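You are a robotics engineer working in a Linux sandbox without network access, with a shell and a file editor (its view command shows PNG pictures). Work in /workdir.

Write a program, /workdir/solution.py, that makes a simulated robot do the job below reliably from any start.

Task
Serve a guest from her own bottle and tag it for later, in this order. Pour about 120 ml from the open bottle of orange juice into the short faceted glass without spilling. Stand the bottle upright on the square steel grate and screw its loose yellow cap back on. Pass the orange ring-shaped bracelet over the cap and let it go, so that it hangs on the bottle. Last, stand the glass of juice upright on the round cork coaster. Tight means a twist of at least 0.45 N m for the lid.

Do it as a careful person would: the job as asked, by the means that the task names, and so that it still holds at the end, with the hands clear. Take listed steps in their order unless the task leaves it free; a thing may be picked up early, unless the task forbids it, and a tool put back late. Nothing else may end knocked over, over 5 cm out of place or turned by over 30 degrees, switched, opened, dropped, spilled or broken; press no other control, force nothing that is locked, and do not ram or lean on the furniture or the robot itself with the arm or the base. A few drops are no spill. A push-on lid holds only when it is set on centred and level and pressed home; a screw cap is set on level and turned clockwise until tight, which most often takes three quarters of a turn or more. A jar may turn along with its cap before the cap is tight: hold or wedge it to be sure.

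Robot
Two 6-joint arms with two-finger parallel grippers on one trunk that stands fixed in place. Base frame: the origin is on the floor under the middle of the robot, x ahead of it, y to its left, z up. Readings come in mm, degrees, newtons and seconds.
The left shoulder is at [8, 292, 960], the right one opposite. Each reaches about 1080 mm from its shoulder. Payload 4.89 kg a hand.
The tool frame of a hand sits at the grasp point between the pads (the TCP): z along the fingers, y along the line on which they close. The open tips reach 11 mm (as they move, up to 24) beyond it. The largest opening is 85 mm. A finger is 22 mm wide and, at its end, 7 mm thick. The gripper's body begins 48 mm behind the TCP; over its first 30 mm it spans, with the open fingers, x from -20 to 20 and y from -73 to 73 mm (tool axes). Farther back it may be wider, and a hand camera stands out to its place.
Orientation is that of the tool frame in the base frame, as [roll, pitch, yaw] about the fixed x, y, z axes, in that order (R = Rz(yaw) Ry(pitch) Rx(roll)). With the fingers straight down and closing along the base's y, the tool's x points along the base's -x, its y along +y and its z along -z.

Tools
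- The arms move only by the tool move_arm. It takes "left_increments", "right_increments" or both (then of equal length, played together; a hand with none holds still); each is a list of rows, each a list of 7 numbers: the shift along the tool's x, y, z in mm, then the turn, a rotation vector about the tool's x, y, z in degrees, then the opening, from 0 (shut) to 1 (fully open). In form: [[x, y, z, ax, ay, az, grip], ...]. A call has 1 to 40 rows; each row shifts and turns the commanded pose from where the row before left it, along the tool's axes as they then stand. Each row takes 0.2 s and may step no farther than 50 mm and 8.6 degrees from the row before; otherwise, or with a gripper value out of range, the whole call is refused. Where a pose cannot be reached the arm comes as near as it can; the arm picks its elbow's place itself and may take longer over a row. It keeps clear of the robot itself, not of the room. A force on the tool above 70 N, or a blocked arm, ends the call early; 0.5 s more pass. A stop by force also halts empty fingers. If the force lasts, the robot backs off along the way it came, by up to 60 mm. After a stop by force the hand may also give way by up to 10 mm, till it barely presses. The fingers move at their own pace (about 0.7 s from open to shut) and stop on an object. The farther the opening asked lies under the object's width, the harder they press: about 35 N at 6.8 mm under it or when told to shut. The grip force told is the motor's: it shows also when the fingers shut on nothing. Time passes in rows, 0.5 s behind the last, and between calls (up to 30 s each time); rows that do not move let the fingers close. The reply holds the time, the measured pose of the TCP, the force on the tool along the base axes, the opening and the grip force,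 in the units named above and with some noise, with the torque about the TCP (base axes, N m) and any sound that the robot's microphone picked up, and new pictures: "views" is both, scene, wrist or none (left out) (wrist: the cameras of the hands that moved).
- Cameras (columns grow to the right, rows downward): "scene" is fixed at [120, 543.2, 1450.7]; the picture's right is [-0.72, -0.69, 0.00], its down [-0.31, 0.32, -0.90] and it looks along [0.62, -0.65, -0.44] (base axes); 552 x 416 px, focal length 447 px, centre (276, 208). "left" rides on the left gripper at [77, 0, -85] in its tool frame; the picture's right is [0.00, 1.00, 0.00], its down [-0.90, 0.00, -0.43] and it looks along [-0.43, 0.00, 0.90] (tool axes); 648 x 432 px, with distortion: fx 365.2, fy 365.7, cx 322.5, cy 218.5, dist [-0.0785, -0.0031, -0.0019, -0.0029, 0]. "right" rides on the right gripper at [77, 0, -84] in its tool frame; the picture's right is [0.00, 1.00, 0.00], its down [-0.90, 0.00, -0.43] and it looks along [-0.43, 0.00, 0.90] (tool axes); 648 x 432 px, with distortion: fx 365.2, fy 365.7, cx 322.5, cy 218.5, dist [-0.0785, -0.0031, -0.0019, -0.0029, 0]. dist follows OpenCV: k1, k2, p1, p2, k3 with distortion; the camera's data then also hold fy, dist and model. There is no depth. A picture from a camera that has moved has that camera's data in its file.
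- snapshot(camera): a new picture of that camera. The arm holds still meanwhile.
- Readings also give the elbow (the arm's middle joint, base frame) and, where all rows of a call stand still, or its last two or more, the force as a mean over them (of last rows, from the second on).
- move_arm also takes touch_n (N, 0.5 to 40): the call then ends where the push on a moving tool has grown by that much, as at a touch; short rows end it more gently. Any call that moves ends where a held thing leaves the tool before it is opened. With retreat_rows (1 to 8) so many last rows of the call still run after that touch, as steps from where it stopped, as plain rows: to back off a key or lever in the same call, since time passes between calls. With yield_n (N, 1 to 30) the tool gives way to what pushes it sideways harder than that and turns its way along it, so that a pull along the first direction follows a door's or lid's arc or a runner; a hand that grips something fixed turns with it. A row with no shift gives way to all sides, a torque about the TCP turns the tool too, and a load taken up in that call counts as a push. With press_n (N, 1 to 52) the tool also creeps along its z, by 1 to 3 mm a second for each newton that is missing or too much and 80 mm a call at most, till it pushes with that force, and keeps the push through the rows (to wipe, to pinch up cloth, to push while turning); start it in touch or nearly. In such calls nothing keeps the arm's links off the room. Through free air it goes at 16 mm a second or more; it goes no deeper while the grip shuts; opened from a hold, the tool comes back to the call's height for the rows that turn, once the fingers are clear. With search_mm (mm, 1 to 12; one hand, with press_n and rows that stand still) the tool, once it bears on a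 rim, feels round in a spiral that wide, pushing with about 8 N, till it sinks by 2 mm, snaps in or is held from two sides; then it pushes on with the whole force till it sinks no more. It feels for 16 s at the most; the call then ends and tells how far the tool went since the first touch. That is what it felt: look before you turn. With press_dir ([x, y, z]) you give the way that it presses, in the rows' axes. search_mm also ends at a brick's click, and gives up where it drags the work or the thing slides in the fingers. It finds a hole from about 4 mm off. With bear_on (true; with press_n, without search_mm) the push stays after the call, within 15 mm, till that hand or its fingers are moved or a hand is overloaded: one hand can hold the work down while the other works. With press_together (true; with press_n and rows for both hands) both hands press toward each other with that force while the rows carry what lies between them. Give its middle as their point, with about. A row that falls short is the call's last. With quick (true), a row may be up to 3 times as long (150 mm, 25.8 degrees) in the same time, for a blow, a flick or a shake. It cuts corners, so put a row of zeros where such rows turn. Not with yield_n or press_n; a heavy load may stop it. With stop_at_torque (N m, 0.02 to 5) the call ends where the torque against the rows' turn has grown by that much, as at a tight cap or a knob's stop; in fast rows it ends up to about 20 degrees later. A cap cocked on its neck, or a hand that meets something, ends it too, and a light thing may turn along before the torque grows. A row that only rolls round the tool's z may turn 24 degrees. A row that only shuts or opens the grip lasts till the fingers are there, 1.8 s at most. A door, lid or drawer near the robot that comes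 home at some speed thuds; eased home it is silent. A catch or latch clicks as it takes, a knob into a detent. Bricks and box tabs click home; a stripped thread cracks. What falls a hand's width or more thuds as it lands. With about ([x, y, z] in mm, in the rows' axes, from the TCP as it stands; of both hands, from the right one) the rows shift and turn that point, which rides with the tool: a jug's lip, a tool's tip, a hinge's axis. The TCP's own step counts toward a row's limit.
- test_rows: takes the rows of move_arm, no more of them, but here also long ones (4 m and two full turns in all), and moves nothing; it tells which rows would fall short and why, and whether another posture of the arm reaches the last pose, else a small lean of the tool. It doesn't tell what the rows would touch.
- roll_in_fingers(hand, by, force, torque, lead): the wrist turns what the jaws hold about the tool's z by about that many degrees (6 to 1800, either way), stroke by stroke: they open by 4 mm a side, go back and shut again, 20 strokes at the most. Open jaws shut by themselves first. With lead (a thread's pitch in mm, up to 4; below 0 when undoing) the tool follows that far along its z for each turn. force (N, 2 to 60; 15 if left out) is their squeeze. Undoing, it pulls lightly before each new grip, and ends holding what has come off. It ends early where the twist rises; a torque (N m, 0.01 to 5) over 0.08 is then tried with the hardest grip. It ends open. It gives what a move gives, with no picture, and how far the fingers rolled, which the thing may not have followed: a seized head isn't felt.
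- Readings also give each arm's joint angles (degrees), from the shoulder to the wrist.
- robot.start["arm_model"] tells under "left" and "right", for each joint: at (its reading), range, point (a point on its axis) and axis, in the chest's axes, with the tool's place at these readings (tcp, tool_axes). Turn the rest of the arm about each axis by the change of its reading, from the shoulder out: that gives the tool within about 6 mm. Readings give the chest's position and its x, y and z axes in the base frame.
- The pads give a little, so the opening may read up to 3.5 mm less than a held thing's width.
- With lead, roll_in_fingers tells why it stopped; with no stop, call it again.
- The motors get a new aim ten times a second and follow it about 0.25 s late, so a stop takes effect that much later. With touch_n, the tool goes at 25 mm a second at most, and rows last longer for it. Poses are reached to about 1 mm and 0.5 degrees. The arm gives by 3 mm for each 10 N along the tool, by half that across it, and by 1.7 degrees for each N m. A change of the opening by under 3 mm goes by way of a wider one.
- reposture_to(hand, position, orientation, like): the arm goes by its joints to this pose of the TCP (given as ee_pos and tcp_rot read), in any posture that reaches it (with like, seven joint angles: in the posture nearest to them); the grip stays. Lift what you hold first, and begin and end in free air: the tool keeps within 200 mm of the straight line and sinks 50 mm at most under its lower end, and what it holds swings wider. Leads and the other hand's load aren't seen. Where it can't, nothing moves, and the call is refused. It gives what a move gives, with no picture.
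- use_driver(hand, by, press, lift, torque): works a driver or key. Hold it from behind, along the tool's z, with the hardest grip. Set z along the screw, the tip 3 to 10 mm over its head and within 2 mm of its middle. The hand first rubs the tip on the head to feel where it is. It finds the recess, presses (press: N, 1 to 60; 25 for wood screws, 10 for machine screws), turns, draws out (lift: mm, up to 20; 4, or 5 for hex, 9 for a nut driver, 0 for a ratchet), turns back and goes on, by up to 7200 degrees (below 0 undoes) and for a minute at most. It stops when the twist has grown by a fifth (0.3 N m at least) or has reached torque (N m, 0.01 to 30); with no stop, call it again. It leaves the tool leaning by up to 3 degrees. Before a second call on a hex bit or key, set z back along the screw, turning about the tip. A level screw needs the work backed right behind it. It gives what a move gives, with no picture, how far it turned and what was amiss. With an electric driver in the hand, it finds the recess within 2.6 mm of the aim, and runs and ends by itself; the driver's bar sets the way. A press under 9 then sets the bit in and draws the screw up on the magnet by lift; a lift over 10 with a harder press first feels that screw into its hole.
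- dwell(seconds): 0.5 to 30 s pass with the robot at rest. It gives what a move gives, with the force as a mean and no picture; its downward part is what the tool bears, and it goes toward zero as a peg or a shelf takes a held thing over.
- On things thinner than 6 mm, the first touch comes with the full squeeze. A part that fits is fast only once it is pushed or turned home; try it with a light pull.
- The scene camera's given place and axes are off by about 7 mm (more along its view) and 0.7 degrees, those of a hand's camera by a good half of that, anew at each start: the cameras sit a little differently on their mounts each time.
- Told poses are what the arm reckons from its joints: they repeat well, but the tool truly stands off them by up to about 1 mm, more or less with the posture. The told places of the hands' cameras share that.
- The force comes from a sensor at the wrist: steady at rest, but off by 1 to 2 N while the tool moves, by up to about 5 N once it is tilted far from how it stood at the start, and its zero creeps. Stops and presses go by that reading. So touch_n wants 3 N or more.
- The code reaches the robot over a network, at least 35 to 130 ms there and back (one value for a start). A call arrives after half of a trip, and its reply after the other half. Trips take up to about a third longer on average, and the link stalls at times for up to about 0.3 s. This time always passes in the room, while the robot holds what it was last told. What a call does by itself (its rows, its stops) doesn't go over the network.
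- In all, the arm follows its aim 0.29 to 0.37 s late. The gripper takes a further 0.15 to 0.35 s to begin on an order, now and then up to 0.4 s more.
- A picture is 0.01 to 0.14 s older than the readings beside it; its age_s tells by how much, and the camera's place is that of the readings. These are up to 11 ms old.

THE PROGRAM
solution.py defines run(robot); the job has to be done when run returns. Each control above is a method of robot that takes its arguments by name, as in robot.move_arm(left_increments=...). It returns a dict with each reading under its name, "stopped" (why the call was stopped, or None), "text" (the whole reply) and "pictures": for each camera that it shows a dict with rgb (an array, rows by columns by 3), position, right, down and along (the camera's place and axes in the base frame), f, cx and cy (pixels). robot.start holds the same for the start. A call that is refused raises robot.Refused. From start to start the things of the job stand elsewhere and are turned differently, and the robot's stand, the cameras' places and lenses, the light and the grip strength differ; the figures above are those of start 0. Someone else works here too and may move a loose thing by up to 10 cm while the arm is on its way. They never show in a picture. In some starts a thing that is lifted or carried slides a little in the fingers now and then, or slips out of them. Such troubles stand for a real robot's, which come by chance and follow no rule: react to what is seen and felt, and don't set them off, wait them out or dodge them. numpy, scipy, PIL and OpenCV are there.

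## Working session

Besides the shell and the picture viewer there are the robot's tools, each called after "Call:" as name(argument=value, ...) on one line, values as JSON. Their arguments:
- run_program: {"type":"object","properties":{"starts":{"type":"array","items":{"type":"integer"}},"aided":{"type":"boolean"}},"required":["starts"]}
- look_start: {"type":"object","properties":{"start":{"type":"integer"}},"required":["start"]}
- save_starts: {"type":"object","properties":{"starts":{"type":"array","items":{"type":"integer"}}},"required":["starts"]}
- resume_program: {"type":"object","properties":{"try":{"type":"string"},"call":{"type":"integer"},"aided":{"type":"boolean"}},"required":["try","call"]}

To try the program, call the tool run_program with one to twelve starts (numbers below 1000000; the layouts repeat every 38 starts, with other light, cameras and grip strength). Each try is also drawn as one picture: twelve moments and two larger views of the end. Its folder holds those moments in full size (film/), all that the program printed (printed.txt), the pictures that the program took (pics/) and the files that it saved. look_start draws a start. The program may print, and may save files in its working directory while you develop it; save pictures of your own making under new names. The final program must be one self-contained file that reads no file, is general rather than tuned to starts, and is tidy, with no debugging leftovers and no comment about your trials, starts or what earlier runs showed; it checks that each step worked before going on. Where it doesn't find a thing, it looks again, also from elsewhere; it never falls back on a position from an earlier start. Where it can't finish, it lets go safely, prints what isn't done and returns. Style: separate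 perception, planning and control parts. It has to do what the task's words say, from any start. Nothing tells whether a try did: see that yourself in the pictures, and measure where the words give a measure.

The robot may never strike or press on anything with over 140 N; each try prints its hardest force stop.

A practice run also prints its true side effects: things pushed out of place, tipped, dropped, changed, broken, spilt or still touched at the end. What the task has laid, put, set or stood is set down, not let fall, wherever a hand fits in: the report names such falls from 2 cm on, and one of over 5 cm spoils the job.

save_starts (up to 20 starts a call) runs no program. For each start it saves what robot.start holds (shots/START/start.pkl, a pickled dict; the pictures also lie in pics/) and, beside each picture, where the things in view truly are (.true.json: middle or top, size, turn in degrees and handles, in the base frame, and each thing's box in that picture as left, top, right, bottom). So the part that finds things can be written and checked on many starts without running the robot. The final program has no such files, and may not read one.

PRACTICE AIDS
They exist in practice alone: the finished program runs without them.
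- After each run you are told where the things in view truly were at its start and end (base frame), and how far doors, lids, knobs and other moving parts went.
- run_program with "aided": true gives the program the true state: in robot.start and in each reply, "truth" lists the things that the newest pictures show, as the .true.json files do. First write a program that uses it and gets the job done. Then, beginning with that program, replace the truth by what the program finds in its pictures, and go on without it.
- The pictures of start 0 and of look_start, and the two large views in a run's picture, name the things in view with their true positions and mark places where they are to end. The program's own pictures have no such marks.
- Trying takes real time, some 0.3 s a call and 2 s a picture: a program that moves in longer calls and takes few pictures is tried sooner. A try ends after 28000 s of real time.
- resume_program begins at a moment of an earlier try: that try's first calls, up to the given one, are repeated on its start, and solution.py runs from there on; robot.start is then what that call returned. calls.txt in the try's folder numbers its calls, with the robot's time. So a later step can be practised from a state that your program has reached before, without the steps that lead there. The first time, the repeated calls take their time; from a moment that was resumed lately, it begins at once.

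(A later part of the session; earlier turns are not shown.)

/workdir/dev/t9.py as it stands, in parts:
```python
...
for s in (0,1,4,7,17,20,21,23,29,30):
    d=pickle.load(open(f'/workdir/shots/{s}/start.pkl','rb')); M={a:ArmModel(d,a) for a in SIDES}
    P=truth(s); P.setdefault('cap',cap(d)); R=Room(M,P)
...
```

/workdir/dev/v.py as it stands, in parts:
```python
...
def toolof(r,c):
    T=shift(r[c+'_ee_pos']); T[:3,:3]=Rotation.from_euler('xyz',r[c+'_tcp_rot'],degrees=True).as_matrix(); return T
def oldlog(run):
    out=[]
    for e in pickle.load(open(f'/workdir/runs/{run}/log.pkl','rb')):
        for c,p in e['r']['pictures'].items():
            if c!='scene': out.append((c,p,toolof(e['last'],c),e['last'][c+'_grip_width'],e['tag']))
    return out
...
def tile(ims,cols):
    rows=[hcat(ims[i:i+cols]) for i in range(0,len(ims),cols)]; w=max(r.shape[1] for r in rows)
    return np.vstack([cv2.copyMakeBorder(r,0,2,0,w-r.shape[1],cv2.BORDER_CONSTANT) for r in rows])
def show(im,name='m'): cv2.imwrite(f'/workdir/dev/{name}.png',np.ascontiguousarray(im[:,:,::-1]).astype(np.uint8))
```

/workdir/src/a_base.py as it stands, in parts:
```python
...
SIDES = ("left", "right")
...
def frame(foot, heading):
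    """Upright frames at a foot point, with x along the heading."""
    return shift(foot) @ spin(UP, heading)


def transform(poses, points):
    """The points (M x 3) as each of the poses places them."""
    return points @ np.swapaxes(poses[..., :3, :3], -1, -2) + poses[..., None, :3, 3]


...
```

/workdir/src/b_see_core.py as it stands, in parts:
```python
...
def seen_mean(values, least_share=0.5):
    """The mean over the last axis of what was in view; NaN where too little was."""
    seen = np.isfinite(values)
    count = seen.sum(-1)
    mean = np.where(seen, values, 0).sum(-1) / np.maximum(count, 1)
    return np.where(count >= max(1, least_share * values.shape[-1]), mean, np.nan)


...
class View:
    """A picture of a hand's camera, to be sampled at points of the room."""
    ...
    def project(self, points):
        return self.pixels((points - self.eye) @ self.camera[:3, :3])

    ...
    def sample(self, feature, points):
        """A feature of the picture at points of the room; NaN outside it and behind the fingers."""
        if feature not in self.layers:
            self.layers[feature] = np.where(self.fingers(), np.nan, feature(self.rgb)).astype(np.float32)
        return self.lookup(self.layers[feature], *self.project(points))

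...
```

```bash
cd /workdir/dev; cat >> v.py <<'E'

_LOGS={}
def load(run):
    """calls of a run; each picture gets its file, tool pose and opening"""
    if run in _LOGS: return _LOGS[run]
    d=f'/workdir/runs/{run}'; L=pickle.load(open(d+'/log.pkl','rb'))
    files=[f for f in sorted(glob.glob(d+'/pics/*.png')) if not f.split('/')[-1].startswith('000_')]
    last=None; T={}; k=0; n=-1
    for e in L:
        if e['call']=='note': continue
        n+=1; e['n']=n
        if 'left_ee_pos' in e['r']: last=e['r']
        e['last']=last
        if e['pics']: T={**T,**e['truth']}
        e['known']=T
        for c,p in sorted(e['pics'].items()):
            if e['call']=='start': p['file']=d+f'/pics/000_{c}.png'
            else: p['file']=files[k]; k+=1; assert p['file'].endswith(c+'.png'),(p['file'],c)
    _LOGS[run]=L; return L
def viewof(e,c=None,mount=np.eye(4)):
    c=c or next(iter(e['pics'])); p=dict(e['pics'][c]); p['rgb']=cv2.imread(p['file'])[:,:,::-1]
    v=View(p,toolof(e['last'],c),e['last'][c+'_grip_width'],mount); v.side=c; v.e=e; return v
def shots(run): return [e for e in load(run) if e['call']=='snapshot' and 'scene' not in e['pics']]
E
python - <<'E'
from v import *
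for s in (1,3,11,0):
    L=load(f'008_start{s}')
    for e in L:
        if e['call']=='reposture_to': print(s,e['kw'],e['r']['text'][:700]); break
    print(L[0]['r']['left_joint angles'],L[0]['r']['right_joint angles'],L[0]['r']['arm_model']['left']['range'],L[0]['r']['arm_model']['left']['at'], L[0]['r']['left_ee_pos'])
E
```

```text
1 {'hand': 'left', 'position': [590.0, 400.0, 1260.0], 'orientation': [180.0, -65.0, 0.0], 'like': [-21.820657279166937, -8.04995960317973, 0.0, 87.61873218685992, -37.113184477343765, -70.31422800010904, -9.608594652004967]} time: 10.6
left_ee_pos: [456.5, 208.2, 1334.3]
left_tcp_rot: [-113.5, -29.1, -165.4]
left_ft_force: [1.5, -1.0, -0.6]
left_torque: [-0.04, 0.04, -0.21]
left_grip_width: 85.2
left_grasp_force: 0.0
left_joint angles: [-22.5, -11.8, 0.0, 85.5, 31.3, 28.2, -14.7]
left_elbow: [-16.8, 380.0, 1376.1]
right_ee_pos: [351.8, -162.5, 1327.2]
right_tcp_rot: [179.9, 0.0, 179.9]
right_ft_force: [-0.3, -0.6, 0.4]
right_torque: [0.08, -0.03, -0.03]
right_grip_width: 85.2
right_grasp_force: 0.0
right_joint angles: [21.2, -10.3, 0.0, 71.2, 60.9, 89.9, 21.3]
right_elbow: [-14.0, -441.0, 1378.0]
the left upper arm leant on something, up to 47 N
chest position: [-0.6, -0.4, 959.9]
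chest axes: [[1.0, 0.0, 0.0006]
[15.9, -5.5, 0.0, 79.2, 73.7, 90.0, 15.9] [21.2, -10.4, 0.0, 71.2, 60.9, 89.9, 21.3] [[-170.0, 170.0], [-95.0, 112.0], [0.0, 0.0], [2.0, 164.0], [-66.0, 273.0], [-170.0, 170.0], [-175.0, 175.0]] [15.94, -5.45, 0.0, 79.2, 73.71, 90.0, 15.94] [442.5, 171.6, 1250.7]
3 {'hand': 'left', 'position': [590.0, 400.0, 1260.0], 'orientation': [180.0, -65.0, 0.0], 'like': [-21.861591763608658, -8.076730052914712, 0.0, 87.65249342876251, -37.11012727200159, -70.26927473611465, -9.624664080390517]} time: 10.8
left_ee_pos: [546.4, 213.5, 1356.4]
left_tcp_rot: [-94.2, -47.1, -157.6]
left_ft_force: [-1.8, 2.7, -0.5]
left_torque: [-0.22, -0.05, 0.08]
left_grip_width: 85.3
left_grasp_force: 0.1
left_joint angles: [-22.3, -9.7, 0.0, 90.6, 34.7, 4.2, 0.9]
left_elbow: [-4.1, 386.0, 1378.9]
right_ee_pos: [374.3, -101.6, 1251.0]
right_tcp_rot: [180.0, 0.0, 180.0]
right_ft_force: [0.7, 0.0, -0.8]
right_torque: [0.0, 0.1, 0.0]
right_grip_width: 85.3
right_grasp_force: 0.1
right_joint angles: [27.9, -6.6, 0.0, 80.2, 73.6, 90.0, 27.9]
right_elbow: [13.0, -436.8, 1382.1]
the left upper arm leant on something, up to 36 N
chest position: [0.1, -0.2, 960.0]
chest axes: [[1.0, 0.0, 0.0], [0.0, 1.0, 0.0],
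[14.5, -7.0, 0.0, 80.5, 73.6, 90.0, 14.5] [27.9, -6.6, 0.0, 80.2, 73.6, 90.0, 27.9] [[-170.0, 170.0], [-95.0, 112.0], [0.0, 0.0], [2.0, 164.0], [-66.0, 273.0], [-170.0, 170.0], [-175.0, 175.0]] [14.54, -6.95, 0.0, 80.53, 73.56, 90.0, 14.52] [437.3, 183.6, 1250.5]
11 {'hand': 'left', 'position': [590.0, 400.0, 1260.0], 'orientation': [180.0, -65.0, 0.0], 'like': [-21.82196317657082, -8.080631586629778, 0.0, 87.65234806860309, -37.09571587654307, -70.31807544391643, -9.605234816157804]} time: 11.3
left_ee_pos: [547.5, 215.2, 1355.7]
left_tcp_rot: [-94.3, -46.6, -157.6]
left_ft_force: [-3.4, 1.1, -0.5]
left_torque: [-0.17, -0.08, 0.37]
left_grip_width: 85.3
left_grasp_force: 0.3
left_joint angles: [-22.5, -9.4, 0.0, 90.4, 34.1, 4.3, -0.2]
left_elbow: [-1.8, 387.2, 1379.0]
right_ee_pos: [376.1, -94.4, 1250.9]
right_tcp_rot: [180.0, 0.0, 180.0]
right_ft_force: [-0.2, 0.6, -0.2]
right_torque: [-0.09, 0.02, 0.01]
right_grip_width: 85.3
right_grasp_force: 0.0
right_joint angles: [28.7, -5.7, 0.0, 79.4, 73.7, 90.0, 28.7]
right_elbow: [20.0, -433.9, 1383.0]
the left upper arm leant on something, up to 35 N
chest position: [-0.2, -0.2, 959.9]
chest axes: [[1.0, 0.0, 0.0003], [0.0, 1
[16.9, -15.2, 0.0, 74.9, 59.8, 90.0, 16.9] [28.7, -5.7, 0.0, 79.4, 73.7, 90.0, 28.7] [[-170.0, 170.0], [-95.0, 112.0], [0.0, 0.0], [2.0, 164.0], [-66.0, 273.0], [-170.0, 170.0], [-175.0, 175.0]] [16.91, -15.19, 0.0, 74.94, 59.77, 90.0, 16.87] [334.2, 196.6, 1325.7]
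0 {'hand': 'left', 'position': [590.0, 400.0, 1260.0], 'orientation': [180.0, -65.0, 0.0], 'like': [-21.829263409601793, -8.07730594279596, 0.0, 87.67801876917844, -37.07291201994366, -70.30828493429516, -9.60968172009018]} time: 12.8
left_ee_pos: [590.3, 400.2, 1260.4]
left_tcp_rot: [179.8, -65.2, 0.1]
left_ft_force: [-1.4, -1.4, -1.7]
left_torque: [0.07, -0.29, 0.24]
left_grip_width: 85.0
left_grasp_force: 0.0
left_joint angles: [-21.9, -8.1, 0.0, 87.7, -36.9, -70.2, -9.5]
left_elbow: [7.1, 390.9, 1380.9]
right_ee_pos: [344.8, -178.9, 1291.2]
right_tcp_rot: [179.9, 0.0, -180.0]
right_ft_force: [-0.1, -0.1, -0.3]
right_torque: [0.02, 0.01, 0.01]
right_grip_width: 85.0
right_grasp_force: 0.0
right_joint angles: [19.2, -14.9, 0.0, 80.4, 65.6, 90.0, 19.2]
right_elbow: [-45.0, -449.1, 1371.0]
chest position: [0.0, -0.0, 960.0]
chest axes: [[1.0, 0.0, 0.0], [0.0, 1.0, 0.0], [0.0, 0.0, 1.0]]
[22.1, -12.1, 0.0, 79.8, 67.8, 90.0, 22.1] [19.2, -14.9, 0.0, 80.4, 65.6, 90.0, 19.2] [[-170.0, 170.0], [-95.0, 112.0], [0.0, 0.0], [2.0, 164.0], [-66.0, 273.0], [-170.0, 170.0], [-175.0, 175.0]] [22.13, -12.09, 0.0, 79.83, 67.76, 89.98, 22.12] [355.5, 155.1, 1282.2]
```

```bash
cd /workdir/dev; python - <<'E'
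from v import *
for s in range(12):
    L=load(f'008_start{s}')
    for e in L:
        t=[l for l in e['r']['text'].split('\n') if ':' not in l and l.strip()]
        if t: print(s,e['n'],e['call'],t,e['r'].get('stopped'),e['last']['left_joint angles'],e['last']['right_joint angles'])
    print(s,'scene cam',np.array(L[0]['pics']['scene']['position']))
E
cat ../runs/008_start1/calls.txt; ls ../runs/008_start1/film
```

```text
0 2 snapshot ['taken'] None [6.8, -11.2, 0.0, 82.6, 71.4, 89.8, 6.8] [19.2, -14.9, 0.0, 80.4, 65.6, 89.9, 19.2]
0 4 snapshot ['taken'] None [4.5, 15.7, 0.0, 58.9, 74.5, 90.0, 4.5] [19.2, -14.9, 0.0, 80.4, 65.6, 90.0, 19.2]
0 6 snapshot ['taken'] None [4.0, 26.0, 0.0, 56.3, 102.1, 91.5, 3.7] [19.2, -14.9, 0.0, 80.4, 65.6, 90.0, 19.2]
0 11 snapshot ['taken'] None [6.1, 1.2, 0.0, 84.6, -29.6, -95.8, 2.4] [19.2, -14.9, 0.0, 80.4, 65.6, 90.0, 19.2]
0 13 snapshot ['taken'] None [3.6, 31.7, 0.0, 50.9, -35.3, -92.8, 1.7] [19.2, -14.9, 0.0, 80.4, 65.6, 90.0, 19.2]
0 16 snapshot ['taken'] None [-21.7, -8.1, 0.0, 87.6, -37.1, -70.4, -9.3] [6.8, -11.3, 0.0, 82.7, 71.3, 89.8, 6.8]
0 18 snapshot ['taken'] None [-21.7, -8.1, 0.0, 87.6, -37.1, -70.4, -9.3] [4.7, 15.8, 0.0, 58.9, 74.6, 90.4, 4.6]
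0 20 snapshot ['taken'] None [-21.7, -8.0, 0.0, 87.6, -37.2, -70.4, -9.3] [3.9, 25.8, 0.0, 56.7, 102.5, 91.1, 3.7]
0 24 snapshot ['taken'] None [-21.7, -8.1, 0.0, 87.6, -37.2, -70.4, -9.3] [6.1, 1.1, 0.0, 84.7, -29.3, -95.7, 2.5]
0 26 snapshot ['taken'] None [-21.7, -8.1, 0.0, 87.6, -37.1, -70.4, -9.3] [3.6, 31.8, 0.0, 50.9, -35.4, -92.9, 1.8]
0 28 snapshot ['taken'] None [-21.7, -8.0, 0.0, 87.7, -37.1, -70.4, -9.3] [-21.9, -8.1, 0.0, 87.8, -37.0, -70.2, -9.6]
0 scene cam [ 120.   543.2 1450.7]
1 2 snapshot ['taken'] None [7.0, -11.2, 0.0, 82.6, 71.4, 90.0, 7.0] [21.2, -10.3, 0.0, 71.2, 60.9, 89.9, 21.3]
1 4 snapshot ['taken'] None [4.5, 15.7, 0.0, 59.1, 74.6, 90.0, 4.5] [21.2, -10.4, 0.0, 71.2, 60.9, 89.9, 21.3]
1 6 snapshot ['taken'] None [4.0, 25.9, 0.0, 56.6, 102.4, 91.4, 3.8] [21.2, -10.4, 0.0, 71.2, 60.9, 89.9, 21.3]
1 8 reposture_to ['the left upper arm leant on something, up to 47 N'] stopped (left hand): the arm was blocked (upper arm on something outside); the commanded pose is now the measured one [-22.5, -11.8, 0.0, 85.5, 31.3, 28.2, -14.7] [21.2, -10.3, 0.0, 71.2, 60.9, 89.9, 21.3]
1 scene cam [1348.9  632.6 1454.1]
2 2 snapshot ['taken'] None [6.7, -11.4, 0.0, 82.7, 71.4, 89.8, 6.7] [-8.5, -7.1, 0.0, 80.6, 73.6, 90.0, -8.5]
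2 4 snapshot ['taken'] None [4.5, 15.8, 0.0, 59.0, 74.6, 90.1, 4.5] [-8.5, -7.1, 0.0, 80.6, 73.6, 90.0, -8.5]
2 6 snapshot ['taken'] None [4.0, 26.1, 0.0, 56.1, 101.9, 91.6, 3.8] [-8.5, -7.1, 0.0, 80.6, 73.6, 90.0, -8.5]
2 10 snapshot ['taken'] None [6.0, 1.2, 0.0, 84.8, -29.1, -95.4, 2.6] [-8.5, -7.1, 0.0, 80.6, 73.6, 90.0, -8.5]
2 12 snapshot ['taken'] None [3.7, 32.1, 0.0, 50.4, -35.8, -93.6, 1.8] [-8.5, -7.1, 0.0, 80.6, 73.6, 90.0, -8.5]
2 15 snapshot ['taken'] None [-21.9, -8.1, 0.0, 87.7, -36.9, -70.2, -9.8] [7.0, -11.4, 0.0, 82.7, 71.5, 90.2, 7.1]
2 17 snapshot ['taken'] None [-21.9, -8.1, 0.0, 87.7, -36.9, -70.2, -9.8] [4.5, 15.6, 0.0, 59.1, 74.6, 89.8, 4.5]
2 19 snapshot ['taken'] None [-21.9, -8.1, 0.0, 87.7, -36.9, -70.1, -9.8] [4.0, 26.0, 0.0, 56.6, 102.4, 91.3, 3.8]
2 23 snapshot ['taken'] None [-21.9, -8.1, 0.0, 87.7, -36.9, -70.2, -9.8] [6.2, 1.3, 0.0, 84.6, -29.4, -96.1, 2.7]
2 25 snapshot ['taken'] None [-21.9, -8.1, 0.0, 87.7, -36.9, -70.2, -9.8] [3.7, 31.8, 0.0, 50.5, -35.8, -93.1, 1.7]
2 27 snapshot ['taken'] None [-22.0, -8.1, 0.0, 87.8, -36.9, -70.1, -9.8] [-21.8, -8.0, 0.0, 87.9, -36.6, -70.3, -9.7]
2 scene cam [   54.6 -1141.   1484.6]
3 2 snapshot ['taken'] None [6.7, -11.3, 0.0, 82.6, 71.4, 89.8, 6.7] [27.9, -6.7, 0.0, 80.2, 73.6, 89.9, 27.9]
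3 4 snapshot ['taken'] None [4.5, 15.8, 0.0, 58.9, 74.5, 90.1, 4.5] [27.9, -6.7, 0.0, 80.2, 73.6, 90.0, 27.9]
3 6 snapshot ['taken'] None [4.0, 26.0, 0.0, 56.4, 102.0, 91.4, 3.8] [27.9, -6.7, 0.0, 80.2, 73.6, 90.0, 27.9]
3 9 reposture_to ['the left upper arm leant on something, up to 36 N'] stopped (left hand): the arm was blocked (upper arm on something outside); the commanded pose is now the measured one [-22.3, -9.7, 0.0, 90.6, 34.7, 4.2, 0.9] [27.9, -6.6, 0.0, 80.2, 73.6, 90.0, 27.9]
3 scene cam [1438.2  289.7 1431.4]
4 2 snapshot ['taken'] None [6.8, -11.3, 0.0, 82.6, 71.4, 89.8, 6.9] [14.0, -16.2, 0.0, 71.5, 55.1, 90.0, 13.9]
4 4 snapshot ['taken'] None [4.5, 15.6, 0.0, 59.1, 74.6, 90.0, 4.5] [14.0, -16.2, 0.0, 71.5, 55.1, 90.0, 13.9]
4 6 snapshot ['taken'] None [4.0, 26.0, 0.0, 56.4, 102.2, 91.6, 3.8] [14.0, -16.2, 0.0, 71.5, 55.1, 90.0, 13.9]
4 10 snapshot ['taken'] None [6.1, 1.1, 0.0, 84.9, -29.3, -95.6, 2.3] [14.0, -16.2, 0.0, 71.5, 55.1, 90.0, 13.9]
4 12 snapshot ['taken'] None [3.6, 31.9, 0.0, 50.6, -35.8, -93.1, 2.0] [14.0, -16.2, 0.0, 71.5, 55.1, 90.0, 13.9]
4 15 snapshot ['taken'] None [-21.7, -8.0, 0.0, 87.6, -37.1, -70.4, -9.5] [6.8, -11.1, 0.0, 82.4, 70.9, 89.9, 6.7]
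4 17 snapshot ['taken'] None [-21.7, -8.0, 0.0, 87.6, -37.1, -70.4, -9.5] [4.5, 15.6, 0.0, 59.1, 74.8, 90.0, 4.4]
4 19 snapshot ['taken'] None [-21.7, -8.0, 0.0, 87.6, -37.1, -70.3, -9.5] [4.0, 26.0, 0.0, 56.2, 102.0, 91.3, 3.7]
4 24 snapshot ['taken'] None [-21.7, -8.0, 0.0, 87.6, -37.1, -70.4, -9.5] [5.9, 1.1, 0.0, 84.8, -29.3, -95.5, 2.3]
4 26 snapshot ['taken'] None [-21.7, -8.0, 0.0, 87.6, -37.1, -70.3, -9.5] [3.7, 31.9, 0.0, 50.8, -35.6, -93.4, 1.8]
4 28 snapshot ['taken'] None [-21.7, -8.0, 0.0, 87.6, -37.1, -70.3, -9.5] [-21.9, -8.2, 0.0, 87.9, -36.8, -70.1, -9.3]
4 scene cam [ 625.2  825.3 1285.4]
5 2 snapshot ['taken'] None [6.7, -11.3, 0.0, 82.7, 71.3, 89.7, 6.7] [-0.2, -7.5, 0.0, 81.0, 73.5, 90.0, -0.2]
5 4 snapshot ['taken'] None [4.6, 15.7, 0.0, 59.2, 74.8, 90.3, 4.6] [-0.2, -7.5, 0.0, 81.0, 73.5, 90.0, -0.2]
5 6 snapshot ['taken'] None [4.0, 26.1, 0.0, 56.1, 101.8, 91.4, 3.9] [-0.2, -7.5, 0.0, 81.0, 73.5, 90.0, -0.2]
5 11 snapshot ['taken'] None [6.1, 1.2, 0.0, 84.6, -29.6, -95.7, 2.5] [-0.2, -7.5, 0.0, 81.0, 73.5, 90.0, -0.2]
5 13 snapshot ['taken'] None [3.7, 32.0, 0.0, 50.5, -35.6, -93.5, 1.9] [-0.2, -7.5, 0.0, 81.0, 73.5, 90.0, -0.2]
5 16 snapshot ['taken'] None [-22.0, -8.0, 0.0, 87.8, -36.9, -70.0, -9.7] [7.0, -11.3, 0.0, 82.7, 71.4, 90.2, 7.0]
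5 18 snapshot ['taken'] None [-22.0, -8.1, 0.0, 87.8, -36.9, -70.0, -9.7] [4.5, 15.9, 0.0, 58.9, 74.6, 90.0, 4.5]
5 20 snapshot ['taken'] None [-22.0, -8.0, 0.0, 87.8, -36.9, -69.9, -9.7] [3.9, 25.9, 0.0, 56.4, 102.2, 91.0, 3.7]
5 24 snapshot ['taken'] None [-22.0, -8.0, 0.0, 87.8, -36.9, -69.9, -9.7] [5.9, 1.0, 0.0, 85.2, -28.9, -95.5, 2.6]
5 26 snapshot ['taken'] None [-22.0, -8.1, 0.0, 87.8, -36.9, -70.0, -9.7] [3.6, 31.8, 0.0, 50.7, -35.5, -93.0, 1.5]
5 28 snapshot ['taken'] None [-22.0, -8.0, 0.0, 87.6, -37.0, -70.0, -9.7] [-21.6, -8.1, 0.0, 87.7, -37.0, -70.6, -9.6]
5 scene cam [1321.8  926.  1512.9]
6 2 snapshot ['taken'] None [6.8, -11.2, 0.0, 82.6, 71.3, 89.9, 6.8] [23.3, -9.5, 0.0, 74.3, 64.8, 90.0, 23.3]
6 4 snapshot ['taken'] None [4.5, 15.6, 0.0, 59.1, 74.6, 90.0, 4.5] [23.3, -9.5, 0.0, 74.3, 64.8, 90.1, 23.3]
6 6 snapshot ['taken'] None [3.9, 25.9, 0.0, 56.6, 102.4, 91.4, 3.7] [23.3, -9.5, 0.0, 74.3, 64.8, 90.0, 23.3]
6 10 snapshot ['taken'] None [5.9, 1.1, 0.0, 84.7, -29.5, -95.3, 2.8] [23.3, -9.5, 0.0, 74.3, 64.7, 90.1, 23.3]
6 12 snapshot ['taken'] None [3.7, 32.0, 0.0, 50.4, -35.7, -93.2, 1.5] [23.3, -9.5, 0.0, 74.3, 64.8, 90.1, 23.3]
6 15 snapshot ['taken'] None [-22.0, -8.3, 0.0, 88.0, -36.8, -70.0, -9.7] [6.8, -11.2, 0.0, 82.6, 71.3, 89.9, 6.8]
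6 17 snapshot ['taken'] None [-22.0, -8.3, 0.0, 88.0, -36.8, -70.0, -9.7] [4.5, 15.7, 0.0, 59.0, 74.6, 90.0, 4.5]
6 19 snapshot ['taken'] None [-22.0, -8.3, 0.0, 88.0, -36.8, -70.0, -9.7] [4.1, 26.1, 0.0, 55.9, 101.7, 91.6, 3.9]
6 24 snapshot ['taken'] None [-22.0, -8.3, 0.0, 88.0, -36.8, -70.0, -9.7] [6.0, 1.0, 0.0, 84.9, -29.2, -95.6, 2.6]
6 26 snapshot ['taken'] None [-22.0, -8.3, 0.0, 88.0, -36.8, -70.0, -9.7] [3.7, 32.0, 0.0, 50.4, -35.9, -93.2, 1.4]
6 28 snapshot ['taken'] None [-22.0, -8.3, 0.0, 88.0, -36.8, -70.0, -9.7] [-21.8, -8.3, 0.0, 88.1, -36.7, -70.2, -9.5]
6 scene cam [1002.8 1210.5 1555.7]
7 2 snapshot ['taken'] None [6.8, -11.1, 0.0, 82.5, 71.2, 89.8, 6.8] [21.1, -11.8, 0.0, 75.7, 63.9, 89.9, 21.1]
7 4 snapshot ['taken'] None [4.6, 15.5, 0.0, 59.2, 74.8, 90.4, 4.6] [21.1, -11.8, 0.0, 75.7, 63.9, 89.9, 21.1]
7 6 snapshot ['taken'] None [3.9, 25.9, 0.0, 56.6, 102.2, 91.1, 3.8] [21.1, -11.8, 0.0, 75.7, 63.9, 89.9, 21.1]
7 10 snapshot ['taken'] None [6.0, 1.0, 0.0, 85.0, -29.0, -95.5, 2.6] [21.1, -11.8, 0.0, 75.7, 63.9, 89.9, 21.1]
7 12 snapshot ['taken'] None [3.7, 31.9, 0.0, 50.6, -35.7, -93.3, 1.9] [21.1, -11.8, 0.0, 75.7, 63.9, 89.9, 21.1]
7 15 snapshot ['taken'] None [-22.0, -8.1, 0.0, 87.8, -36.9, -70.0, -9.8] [6.7, -11.2, 0.0, 82.5, 71.2, 89.7, 6.7]
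7 17 snapshot ['taken'] None [-22.0, -8.1, 0.0, 87.8, -36.9, -70.0, -9.8] [4.5, 15.5, 0.0, 59.2, 74.9, 90.1, 4.5]
7 19 snapshot ['taken'] None [-22.0, -8.1, 0.0, 87.8, -36.9, -70.0, -9.8] [4.1, 26.2, 0.0, 56.1, 101.8, 91.6, 3.9]
7 23 snapshot ['taken'] None [-22.0, -8.1, 0.0, 87.8, -36.9, -70.0, -9.8] [5.8, 1.1, 0.0, 84.6, -29.7, -95.2, 2.6]
7 25 snapshot ['taken'] None [-22.0, -8.1, 0.0, 87.8, -36.9, -70.0, -9.8] [3.7, 32.0, 0.0, 50.4, -35.9, -93.6, 1.7]
7 27 snapshot ['taken'] None [-22.0, -8.1, 0.0, 87.8, -36.9, -70.0, -9.8] [-22.0, -8.4, 0.0, 88.2, -36.5, -70.1, -9.4]
7 scene cam [1600.3 -241.6 1331.3]
8 2 snapshot ['taken'] None [6.8, -11.2, 0.0, 82.5, 71.3, 89.8, 6.8] [19.2, -12.5, 0.0, 72.5, 60.1, 89.9, 19.3]
8 4 snapshot ['taken'] None [4.5, 15.7, 0.0, 59.0, 74.6, 90.0, 4.5] [19.2, -12.5, 0.0, 72.5, 60.1, 90.0, 19.3]
8 6 snapshot ['taken'] None [4.0, 26.0, 0.0, 56.4, 102.1, 91.6, 3.8] [19.2, -12.5, 0.0, 72.5, 60.1, 89.9, 19.3]
8 11 snapshot ['taken'] None [6.2, 1.0, 0.0, 84.8, -29.3, -95.8, 2.7] [19.2, -12.5, 0.0, 72.5, 60.1, 90.0, 19.3]
8 13 snapshot ['taken'] None [3.8, 31.9, 0.0, 50.8, -35.2, -93.2, 1.7] [19.2, -12.5, 0.0, 72.5, 60.1, 90.0, 19.3]
8 16 snapshot ['taken'] None [-22.1, -7.9, 0.0, 87.4, -37.3, -70.0, -10.0] [6.6, -11.2, 0.0, 82.5, 71.2, 89.8, 6.6]
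8 18 snapshot ['taken'] None [-22.0, -7.9, 0.0, 87.4, -37.3, -70.0, -10.0] [4.7, 15.8, 0.0, 58.9, 74.6, 90.4, 4.7]
8 20 snapshot ['taken'] None [-22.0, -7.9, 0.0, 87.4, -37.3, -70.0, -10.0] [4.0, 25.9, 0.0, 56.5, 102.4, 91.4, 3.9]
8 24 snapshot ['taken'] None [-22.0, -7.9, 0.0, 87.4, -37.3, -70.1, -10.0] [5.8, 0.9, 0.0, 84.9, -29.3, -95.2, 2.6]
8 26 snapshot ['taken'] None [-22.0, -7.9, 0.0, 87.4, -37.3, -70.1, -10.0] [3.7, 31.9, 0.0, 50.8, -35.3, -93.4, 1.8]
8 28 snapshot ['taken'] None [-22.0, -7.8, 0.0, 87.4, -37.3, -70.0, -10.0] [-22.1, -8.0, 0.0, 87.6, -37.2, -70.0, -9.8]
8 scene cam [1234.8  623.5 1336.2]
9 2 snapshot ['taken'] None [6.9, -11.2, 0.0, 82.7, 71.4, 89.8, 6.8] [9.5, -12.2, 0.0, 84.7, 72.6, 90.0, 9.4]
9 4 snapshot ['taken'] None [4.5, 15.6, 0.0, 59.2, 74.7, 90.0, 4.5] [9.6, -12.2, 0.0, 84.7, 72.6, 90.0, 9.5]
9 6 snapshot ['taken'] None [4.1, 26.0, 0.0, 56.4, 102.2, 91.7, 3.8] [9.5, -12.2, 0.0, 84.7, 72.6, 90.0, 9.4]
9 10 snapshot ['taken'] None [6.1, 1.2, 0.0, 84.9, -29.0, -95.9, 2.6] [9.6, -12.2, 0.0, 84.7, 72.6, 90.0, 9.5]
9 12 snapshot ['taken'] None [3.7, 32.0, 0.0, 50.4, -36.0, -93.3, 1.7] [9.5, -12.2, 0.0, 84.7, 72.6, 90.0, 9.5]
9 15 snapshot ['taken'] None [-21.8, -8.1, 0.0, 87.7, -37.1, -70.3, -9.7] [6.9, -11.3, 0.0, 82.6, 71.4, 89.9, 6.8]
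9 17 snapshot ['taken'] None [-21.8, -8.1, 0.0, 87.7, -37.1, -70.3, -9.7] [4.5, 15.5, 0.0, 59.4, 74.8, 90.0, 4.4]
9 19 snapshot ['taken'] None [-21.9, -8.1, 0.0, 87.7, -37.1, -70.3, -9.8] [3.9, 26.0, 0.0, 56.4, 102.2, 91.4, 4.0]
9 23 snapshot ['taken'] None [-21.9, -8.1, 0.0, 87.7, -37.1, -70.3, -9.8] [6.0, 1.1, 0.0, 84.9, -29.1, -95.5, 2.7]
9 25 snapshot ['taken'] None [-21.9, -8.1, 0.0, 87.7, -37.1, -70.3, -9.8] [3.7, 31.8, 0.0, 50.9, -35.2, -93.4, 1.9]
9 27 snapshot ['taken'] None [-21.9, -8.1, 0.0, 87.7, -37.1, -70.2, -9.8] [-22.1, -7.8, 0.0, 87.2, -37.7, -69.9, -10.0]
9 scene cam [ 131.5 -570.4 1385.9]
10 2 snapshot ['taken'] None [6.7, -11.3, 0.0, 82.6, 71.4, 89.7, 6.7] [10.5, -9.8, 0.0, 78.4, 68.7, 90.0, 10.6]
10 4 snapshot ['taken'] None [4.6, 15.6, 0.0, 59.2, 74.8, 90.4, 4.6] [10.5, -9.8, 0.0, 78.4, 68.7, 90.0, 10.6]
10 6 snapshot ['taken'] None [4.0, 26.0, 0.0, 56.5, 102.2, 91.3, 3.8] [10.5, -9.8, 0.0, 78.4, 68.7, 90.0, 10.6]
10 10 snapshot ['taken'] None [6.0, 1.1, 0.0, 84.7, -29.3, -95.6, 2.5] [10.6, -9.8, 0.0, 78.4, 68.7, 90.0, 10.6]
10 12 snapshot ['taken'] None [3.6, 32.1, 0.0, 50.4, -35.6, -93.3, 1.9] [10.6, -9.8, 0.0, 78.4, 68.7, 90.0, 10.6]
10 15 snapshot ['taken'] None [-21.8, -8.1, 0.0, 87.7, -37.0, -70.3, -9.5] [6.8, -11.2, 0.0, 82.7, 71.5, 89.9, 6.9]
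10 17 snapshot ['taken'] None [-21.8, -8.1, 0.0, 87.8, -37.0, -70.3, -9.5] [4.4, 15.6, 0.0, 59.2, 74.7, 90.0, 4.5]
10 19 snapshot ['taken'] None [-21.8, -8.1, 0.0, 87.8, -37.0, -70.3, -9.5] [4.0, 26.1, 0.0, 56.2, 101.9, 91.3, 3.8]
10 23 snapshot ['taken'] None [-21.9, -8.1, 0.0, 87.8, -37.0, -70.2, -9.5] [6.1, 1.3, 0.0, 84.5, -29.6, -95.7, 3.0]
10 25 snapshot ['taken'] None [-21.9, -8.1, 0.0, 87.8, -37.0, -70.3, -9.5] [3.7, 31.8, 0.0, 50.7, -35.6, -93.5, 1.5]
10 27 snapshot ['taken'] None [-21.9, -8.1, 0.0, 87.8, -37.0, -70.3, -9.5] [-21.7, -7.7, 0.0, 87.5, -37.0, -70.2, -9.5]
10 scene cam [1440.8 -584.5 1475.9]
11 2 snapshot ['taken'] None [6.8, -11.2, 0.0, 82.6, 71.3, 89.9, 6.7] [28.7, -5.7, 0.0, 79.4, 73.7, 90.0, 28.7]
11 4 snapshot ['taken'] None [4.5, 15.7, 0.0, 58.8, 74.4, 90.0, 4.4] [28.7, -5.7, 0.0, 79.4, 73.7, 90.0, 28.7]
11 6 snapshot ['taken'] None [4.0, 25.9, 0.0, 56.4, 102.2, 91.7, 3.9] [28.7, -5.7, 0.0, 79.4, 73.7, 90.0, 28.7]
11 9 reposture_to ['the left upper arm leant on something, up to 35 N'] stopped (left hand): the arm was blocked; the commanded pose is now the measured one [-22.5, -9.4, 0.0, 90.4, 34.1, 4.3, -0.2] [28.7, -5.7, 0.0, 79.4, 73.7, 90.0, 28.7]
11 scene cam [ 782.1  880.4 1438.1]
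1 1.8 s move_arm
2 1.9 s snapshot
3 3.7 s move_arm
4 3.8 s snapshot
5 5.3 s move_arm
6 5.4 s snapshot
7 8.2 s move_arm
8 10.6 s reposture_to
00_0s.png
01_0s.png
02_5s.png
03_5s.png
04_5s.png
05_5s.png
06_11s.png
07_11s.png
08_11s.png
09_11s.png
10_11s.png
11_11s.png
```

View /workdir/runs/008_start1/film.png

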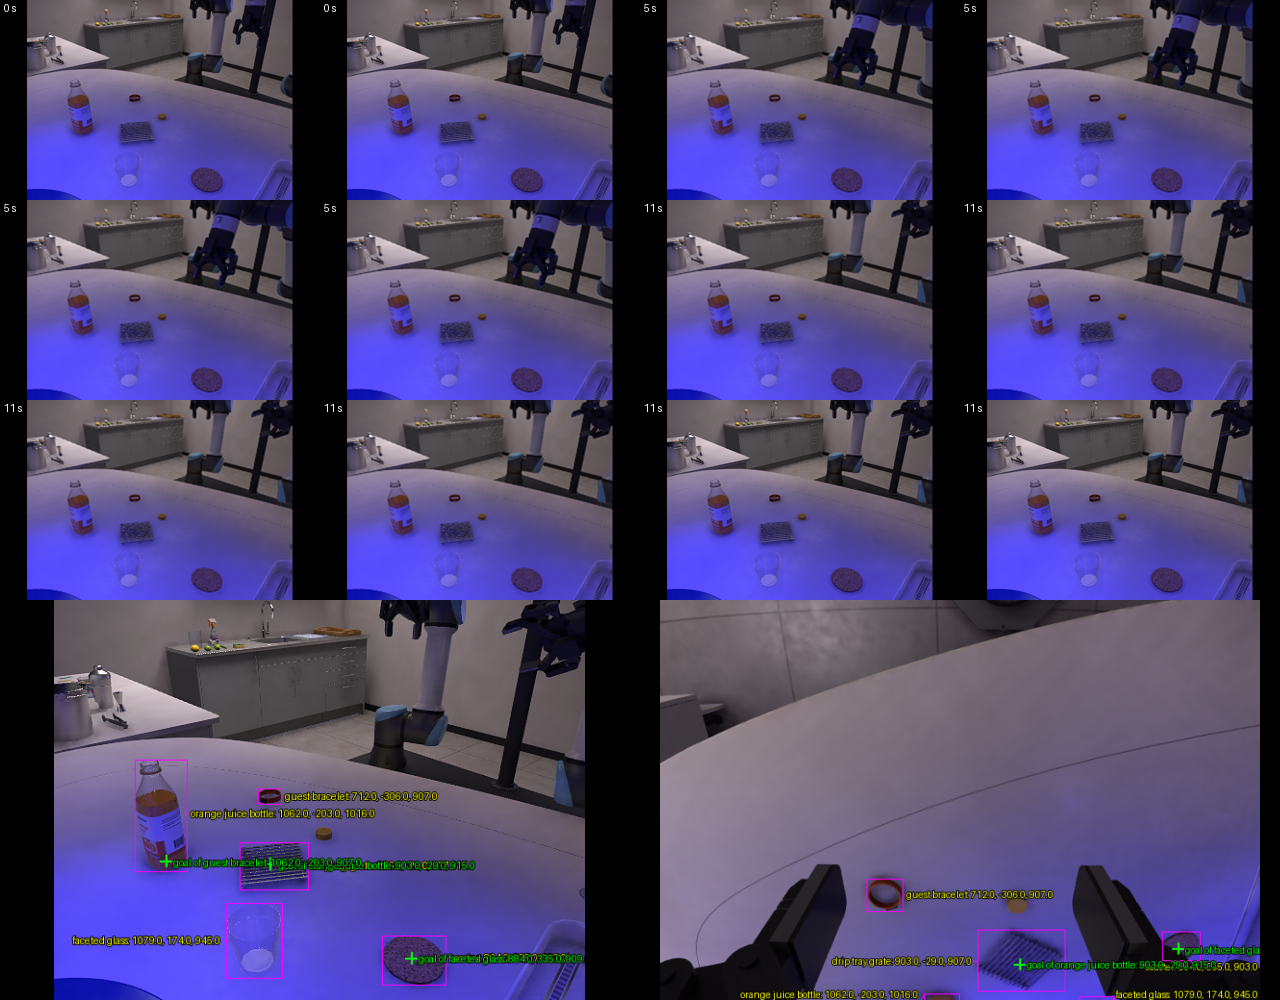

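```bash
cd /workdir/dev; cat > t11.py <<'E'
from v import *
ims=[]
for s in list(range(12)):
    d=pickle.load(open(f'/workdir/shots/{s}/start.pkl','rb'))
    x,y=np.meshgrid(np.arange(700,-100,-2.5),np.arange(600,-600,-2.5),indexing='ij'); P=np.stack([x,y,0*x+900],-1)
    im=np.zeros(x.shape+(3,),np.float32)
    for c in SIDES:
        v=View(d['pictures'][c],toolof(d,c),85); u,w=v.project(P)
        o=cv2.remap(v.rgb,u.astype(np.float32),w.astype(np.float32),1); m=(o.sum(2)>0)&((y>0)==(c=='left'))|(im.sum(2)==0); im[m]=o[m]
    im=np.clip(im*1.4,0,255).astype(np.uint8)
    px=lambda a,b:(int((600-b)/2.5),int((700-a)/2.5))
    for xx in (100,200,300): cv2.line(im,px(xx,600),px(xx,-600),(0,120,0))
    for sg in (1,-1):
        for pan,col in ((-22,(255,0,0)),(0,(255,255,0))):
            F=frame((60,420,0),-pan); q=transform(F,np.array([[60,-70,0],[60,-208,0],[-60,-208,0],[-60,-70,0.]]))
            cv2.polylines(im,[np.array([px(a,b*sg) for a,b,_ in q])],True,col)
    cv2.putText(im,str(s),(5,20),0,0.7,(255,255,0)); ims.append(im)
show(tile(ims,3))
E
python t11.py
```

```text
(no output)
```

View /workdir/dev/m.png

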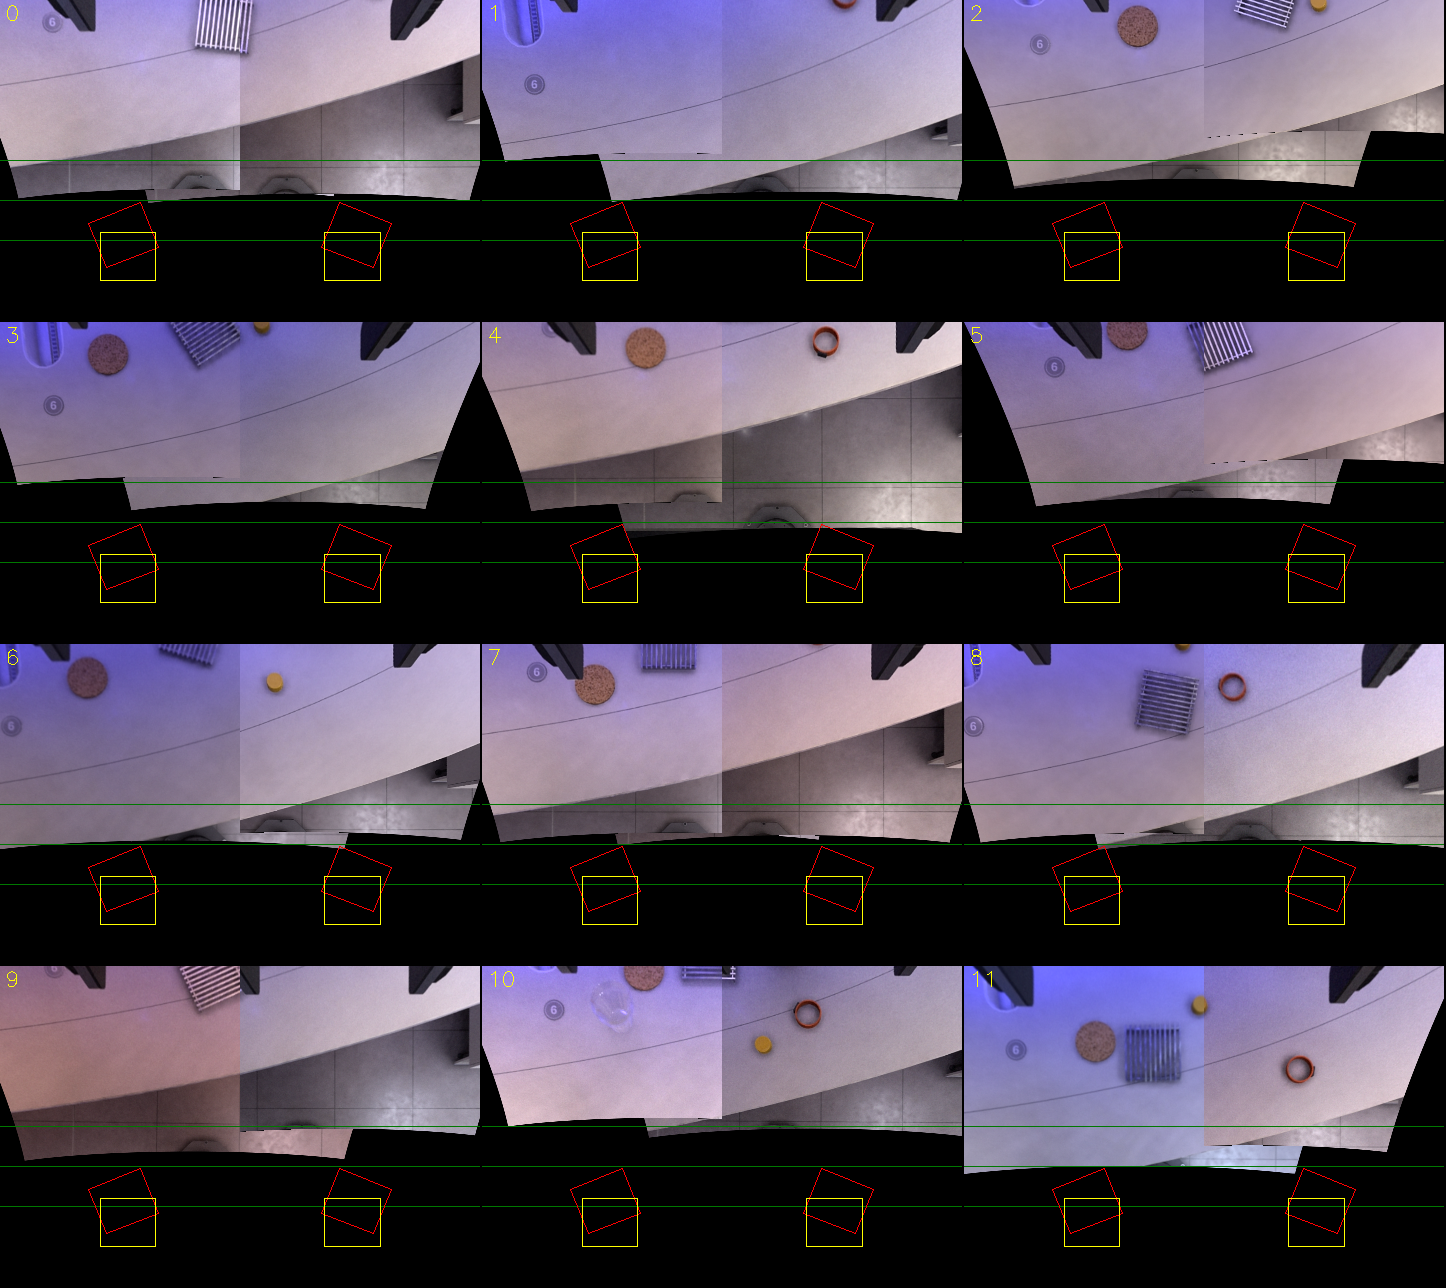

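```bash
cd /workdir/dev; cat > t11.py <<'E'
from v import *
out=[]
for s in range(38):
    d=pickle.load(open(f'/workdir/shots/{s}/start.pkl','rb'))
    best=None
    for c in ['left']:
        v=View(d['pictures'][c],toolof(d,c),85)
        X,S=np.meshgrid(np.arange(300,650,1.),np.arange(-0.4,-0.05,0.01)); y=np.arange(130,400,6.)
        P=np.stack([X[...,None]+S[...,None]*(y-230),y+0*X[...,None],900+0*y+0*X[...,None]],-1)
        f=lambda dx:v.sample(brightness,P+[dx,0,0])
        m=f(0); r=np.clip(np.minimum(f(4)-m,f(-4)-m),-0.03,0.03); sc=seen_mean(r,0.4); i=np.unravel_index(np.nanargmax(sc),sc.shape)
        out.append((s,int(X[i]),round(float(S[i]),2),round(float(sc[i]),3),round(d['chest position'][2])))
print(sorted(out,key=lambda o:o[1]))
E
python t11.py
```

```text
[(11, 397, -0.2, 0.019, 960), (28, 397, -0.21, 0.029, 960), (35, 398, -0.21, 0.03, 960), (1, 399, -0.21, 0.03, 960), (3, 399, -0.2, 0.03, 960), (31, 402, -0.22, 0.03, 960), (34, 414, -0.19, 0.03, 960), (36, 414, -0.23, 0.03, 960), (24, 419, -0.24, 0.03, 960), (15, 425, -0.24, 0.03, 960), (6, 426, -0.23, 0.03, 960), (8, 429, -0.24, 0.03, 960), (13, 448, -0.26, 0.028, 960), (19, 450, -0.26, 0.028, 960), (26, 473, -0.2, 0.03, 960), (5, 477, -0.19, 0.03, 960), (29, 486, -0.19, 0.03, 960), (2, 487, -0.2, 0.03, 960), (27, 487, -0.19, 0.03, 960), (30, 487, -0.21, 0.03, 960), (21, 488, -0.19, 0.03, 960), (10, 489, -0.2, 0.03, 960), (22, 492, -0.19, 0.029, 960), (25, 534, -0.19, 0.03, 960), (17, 535, -0.2, 0.03, 960), (14, 537, -0.19, 0.03, 960), (18, 538, -0.18, 0.025, 960), (16, 539, -0.2, 0.03, 960), (33, 539, -0.19, 0.029, 960), (7, 540, -0.2, 0.03, 960), (12, 549, -0.22, 0.026, 960), (0, 553, -0.21, 0.03, 960), (20, 554, -0.21, 0.029, 960), (37, 577, -0.2, 0.03, 960), (32, 580, -0.18, 0.03, 960), (23, 586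, -0.23, 0.03, 960), (4, 588, -0.21, 0.018, 960), (9, 600, -0.19, 0.03, 960)]
```

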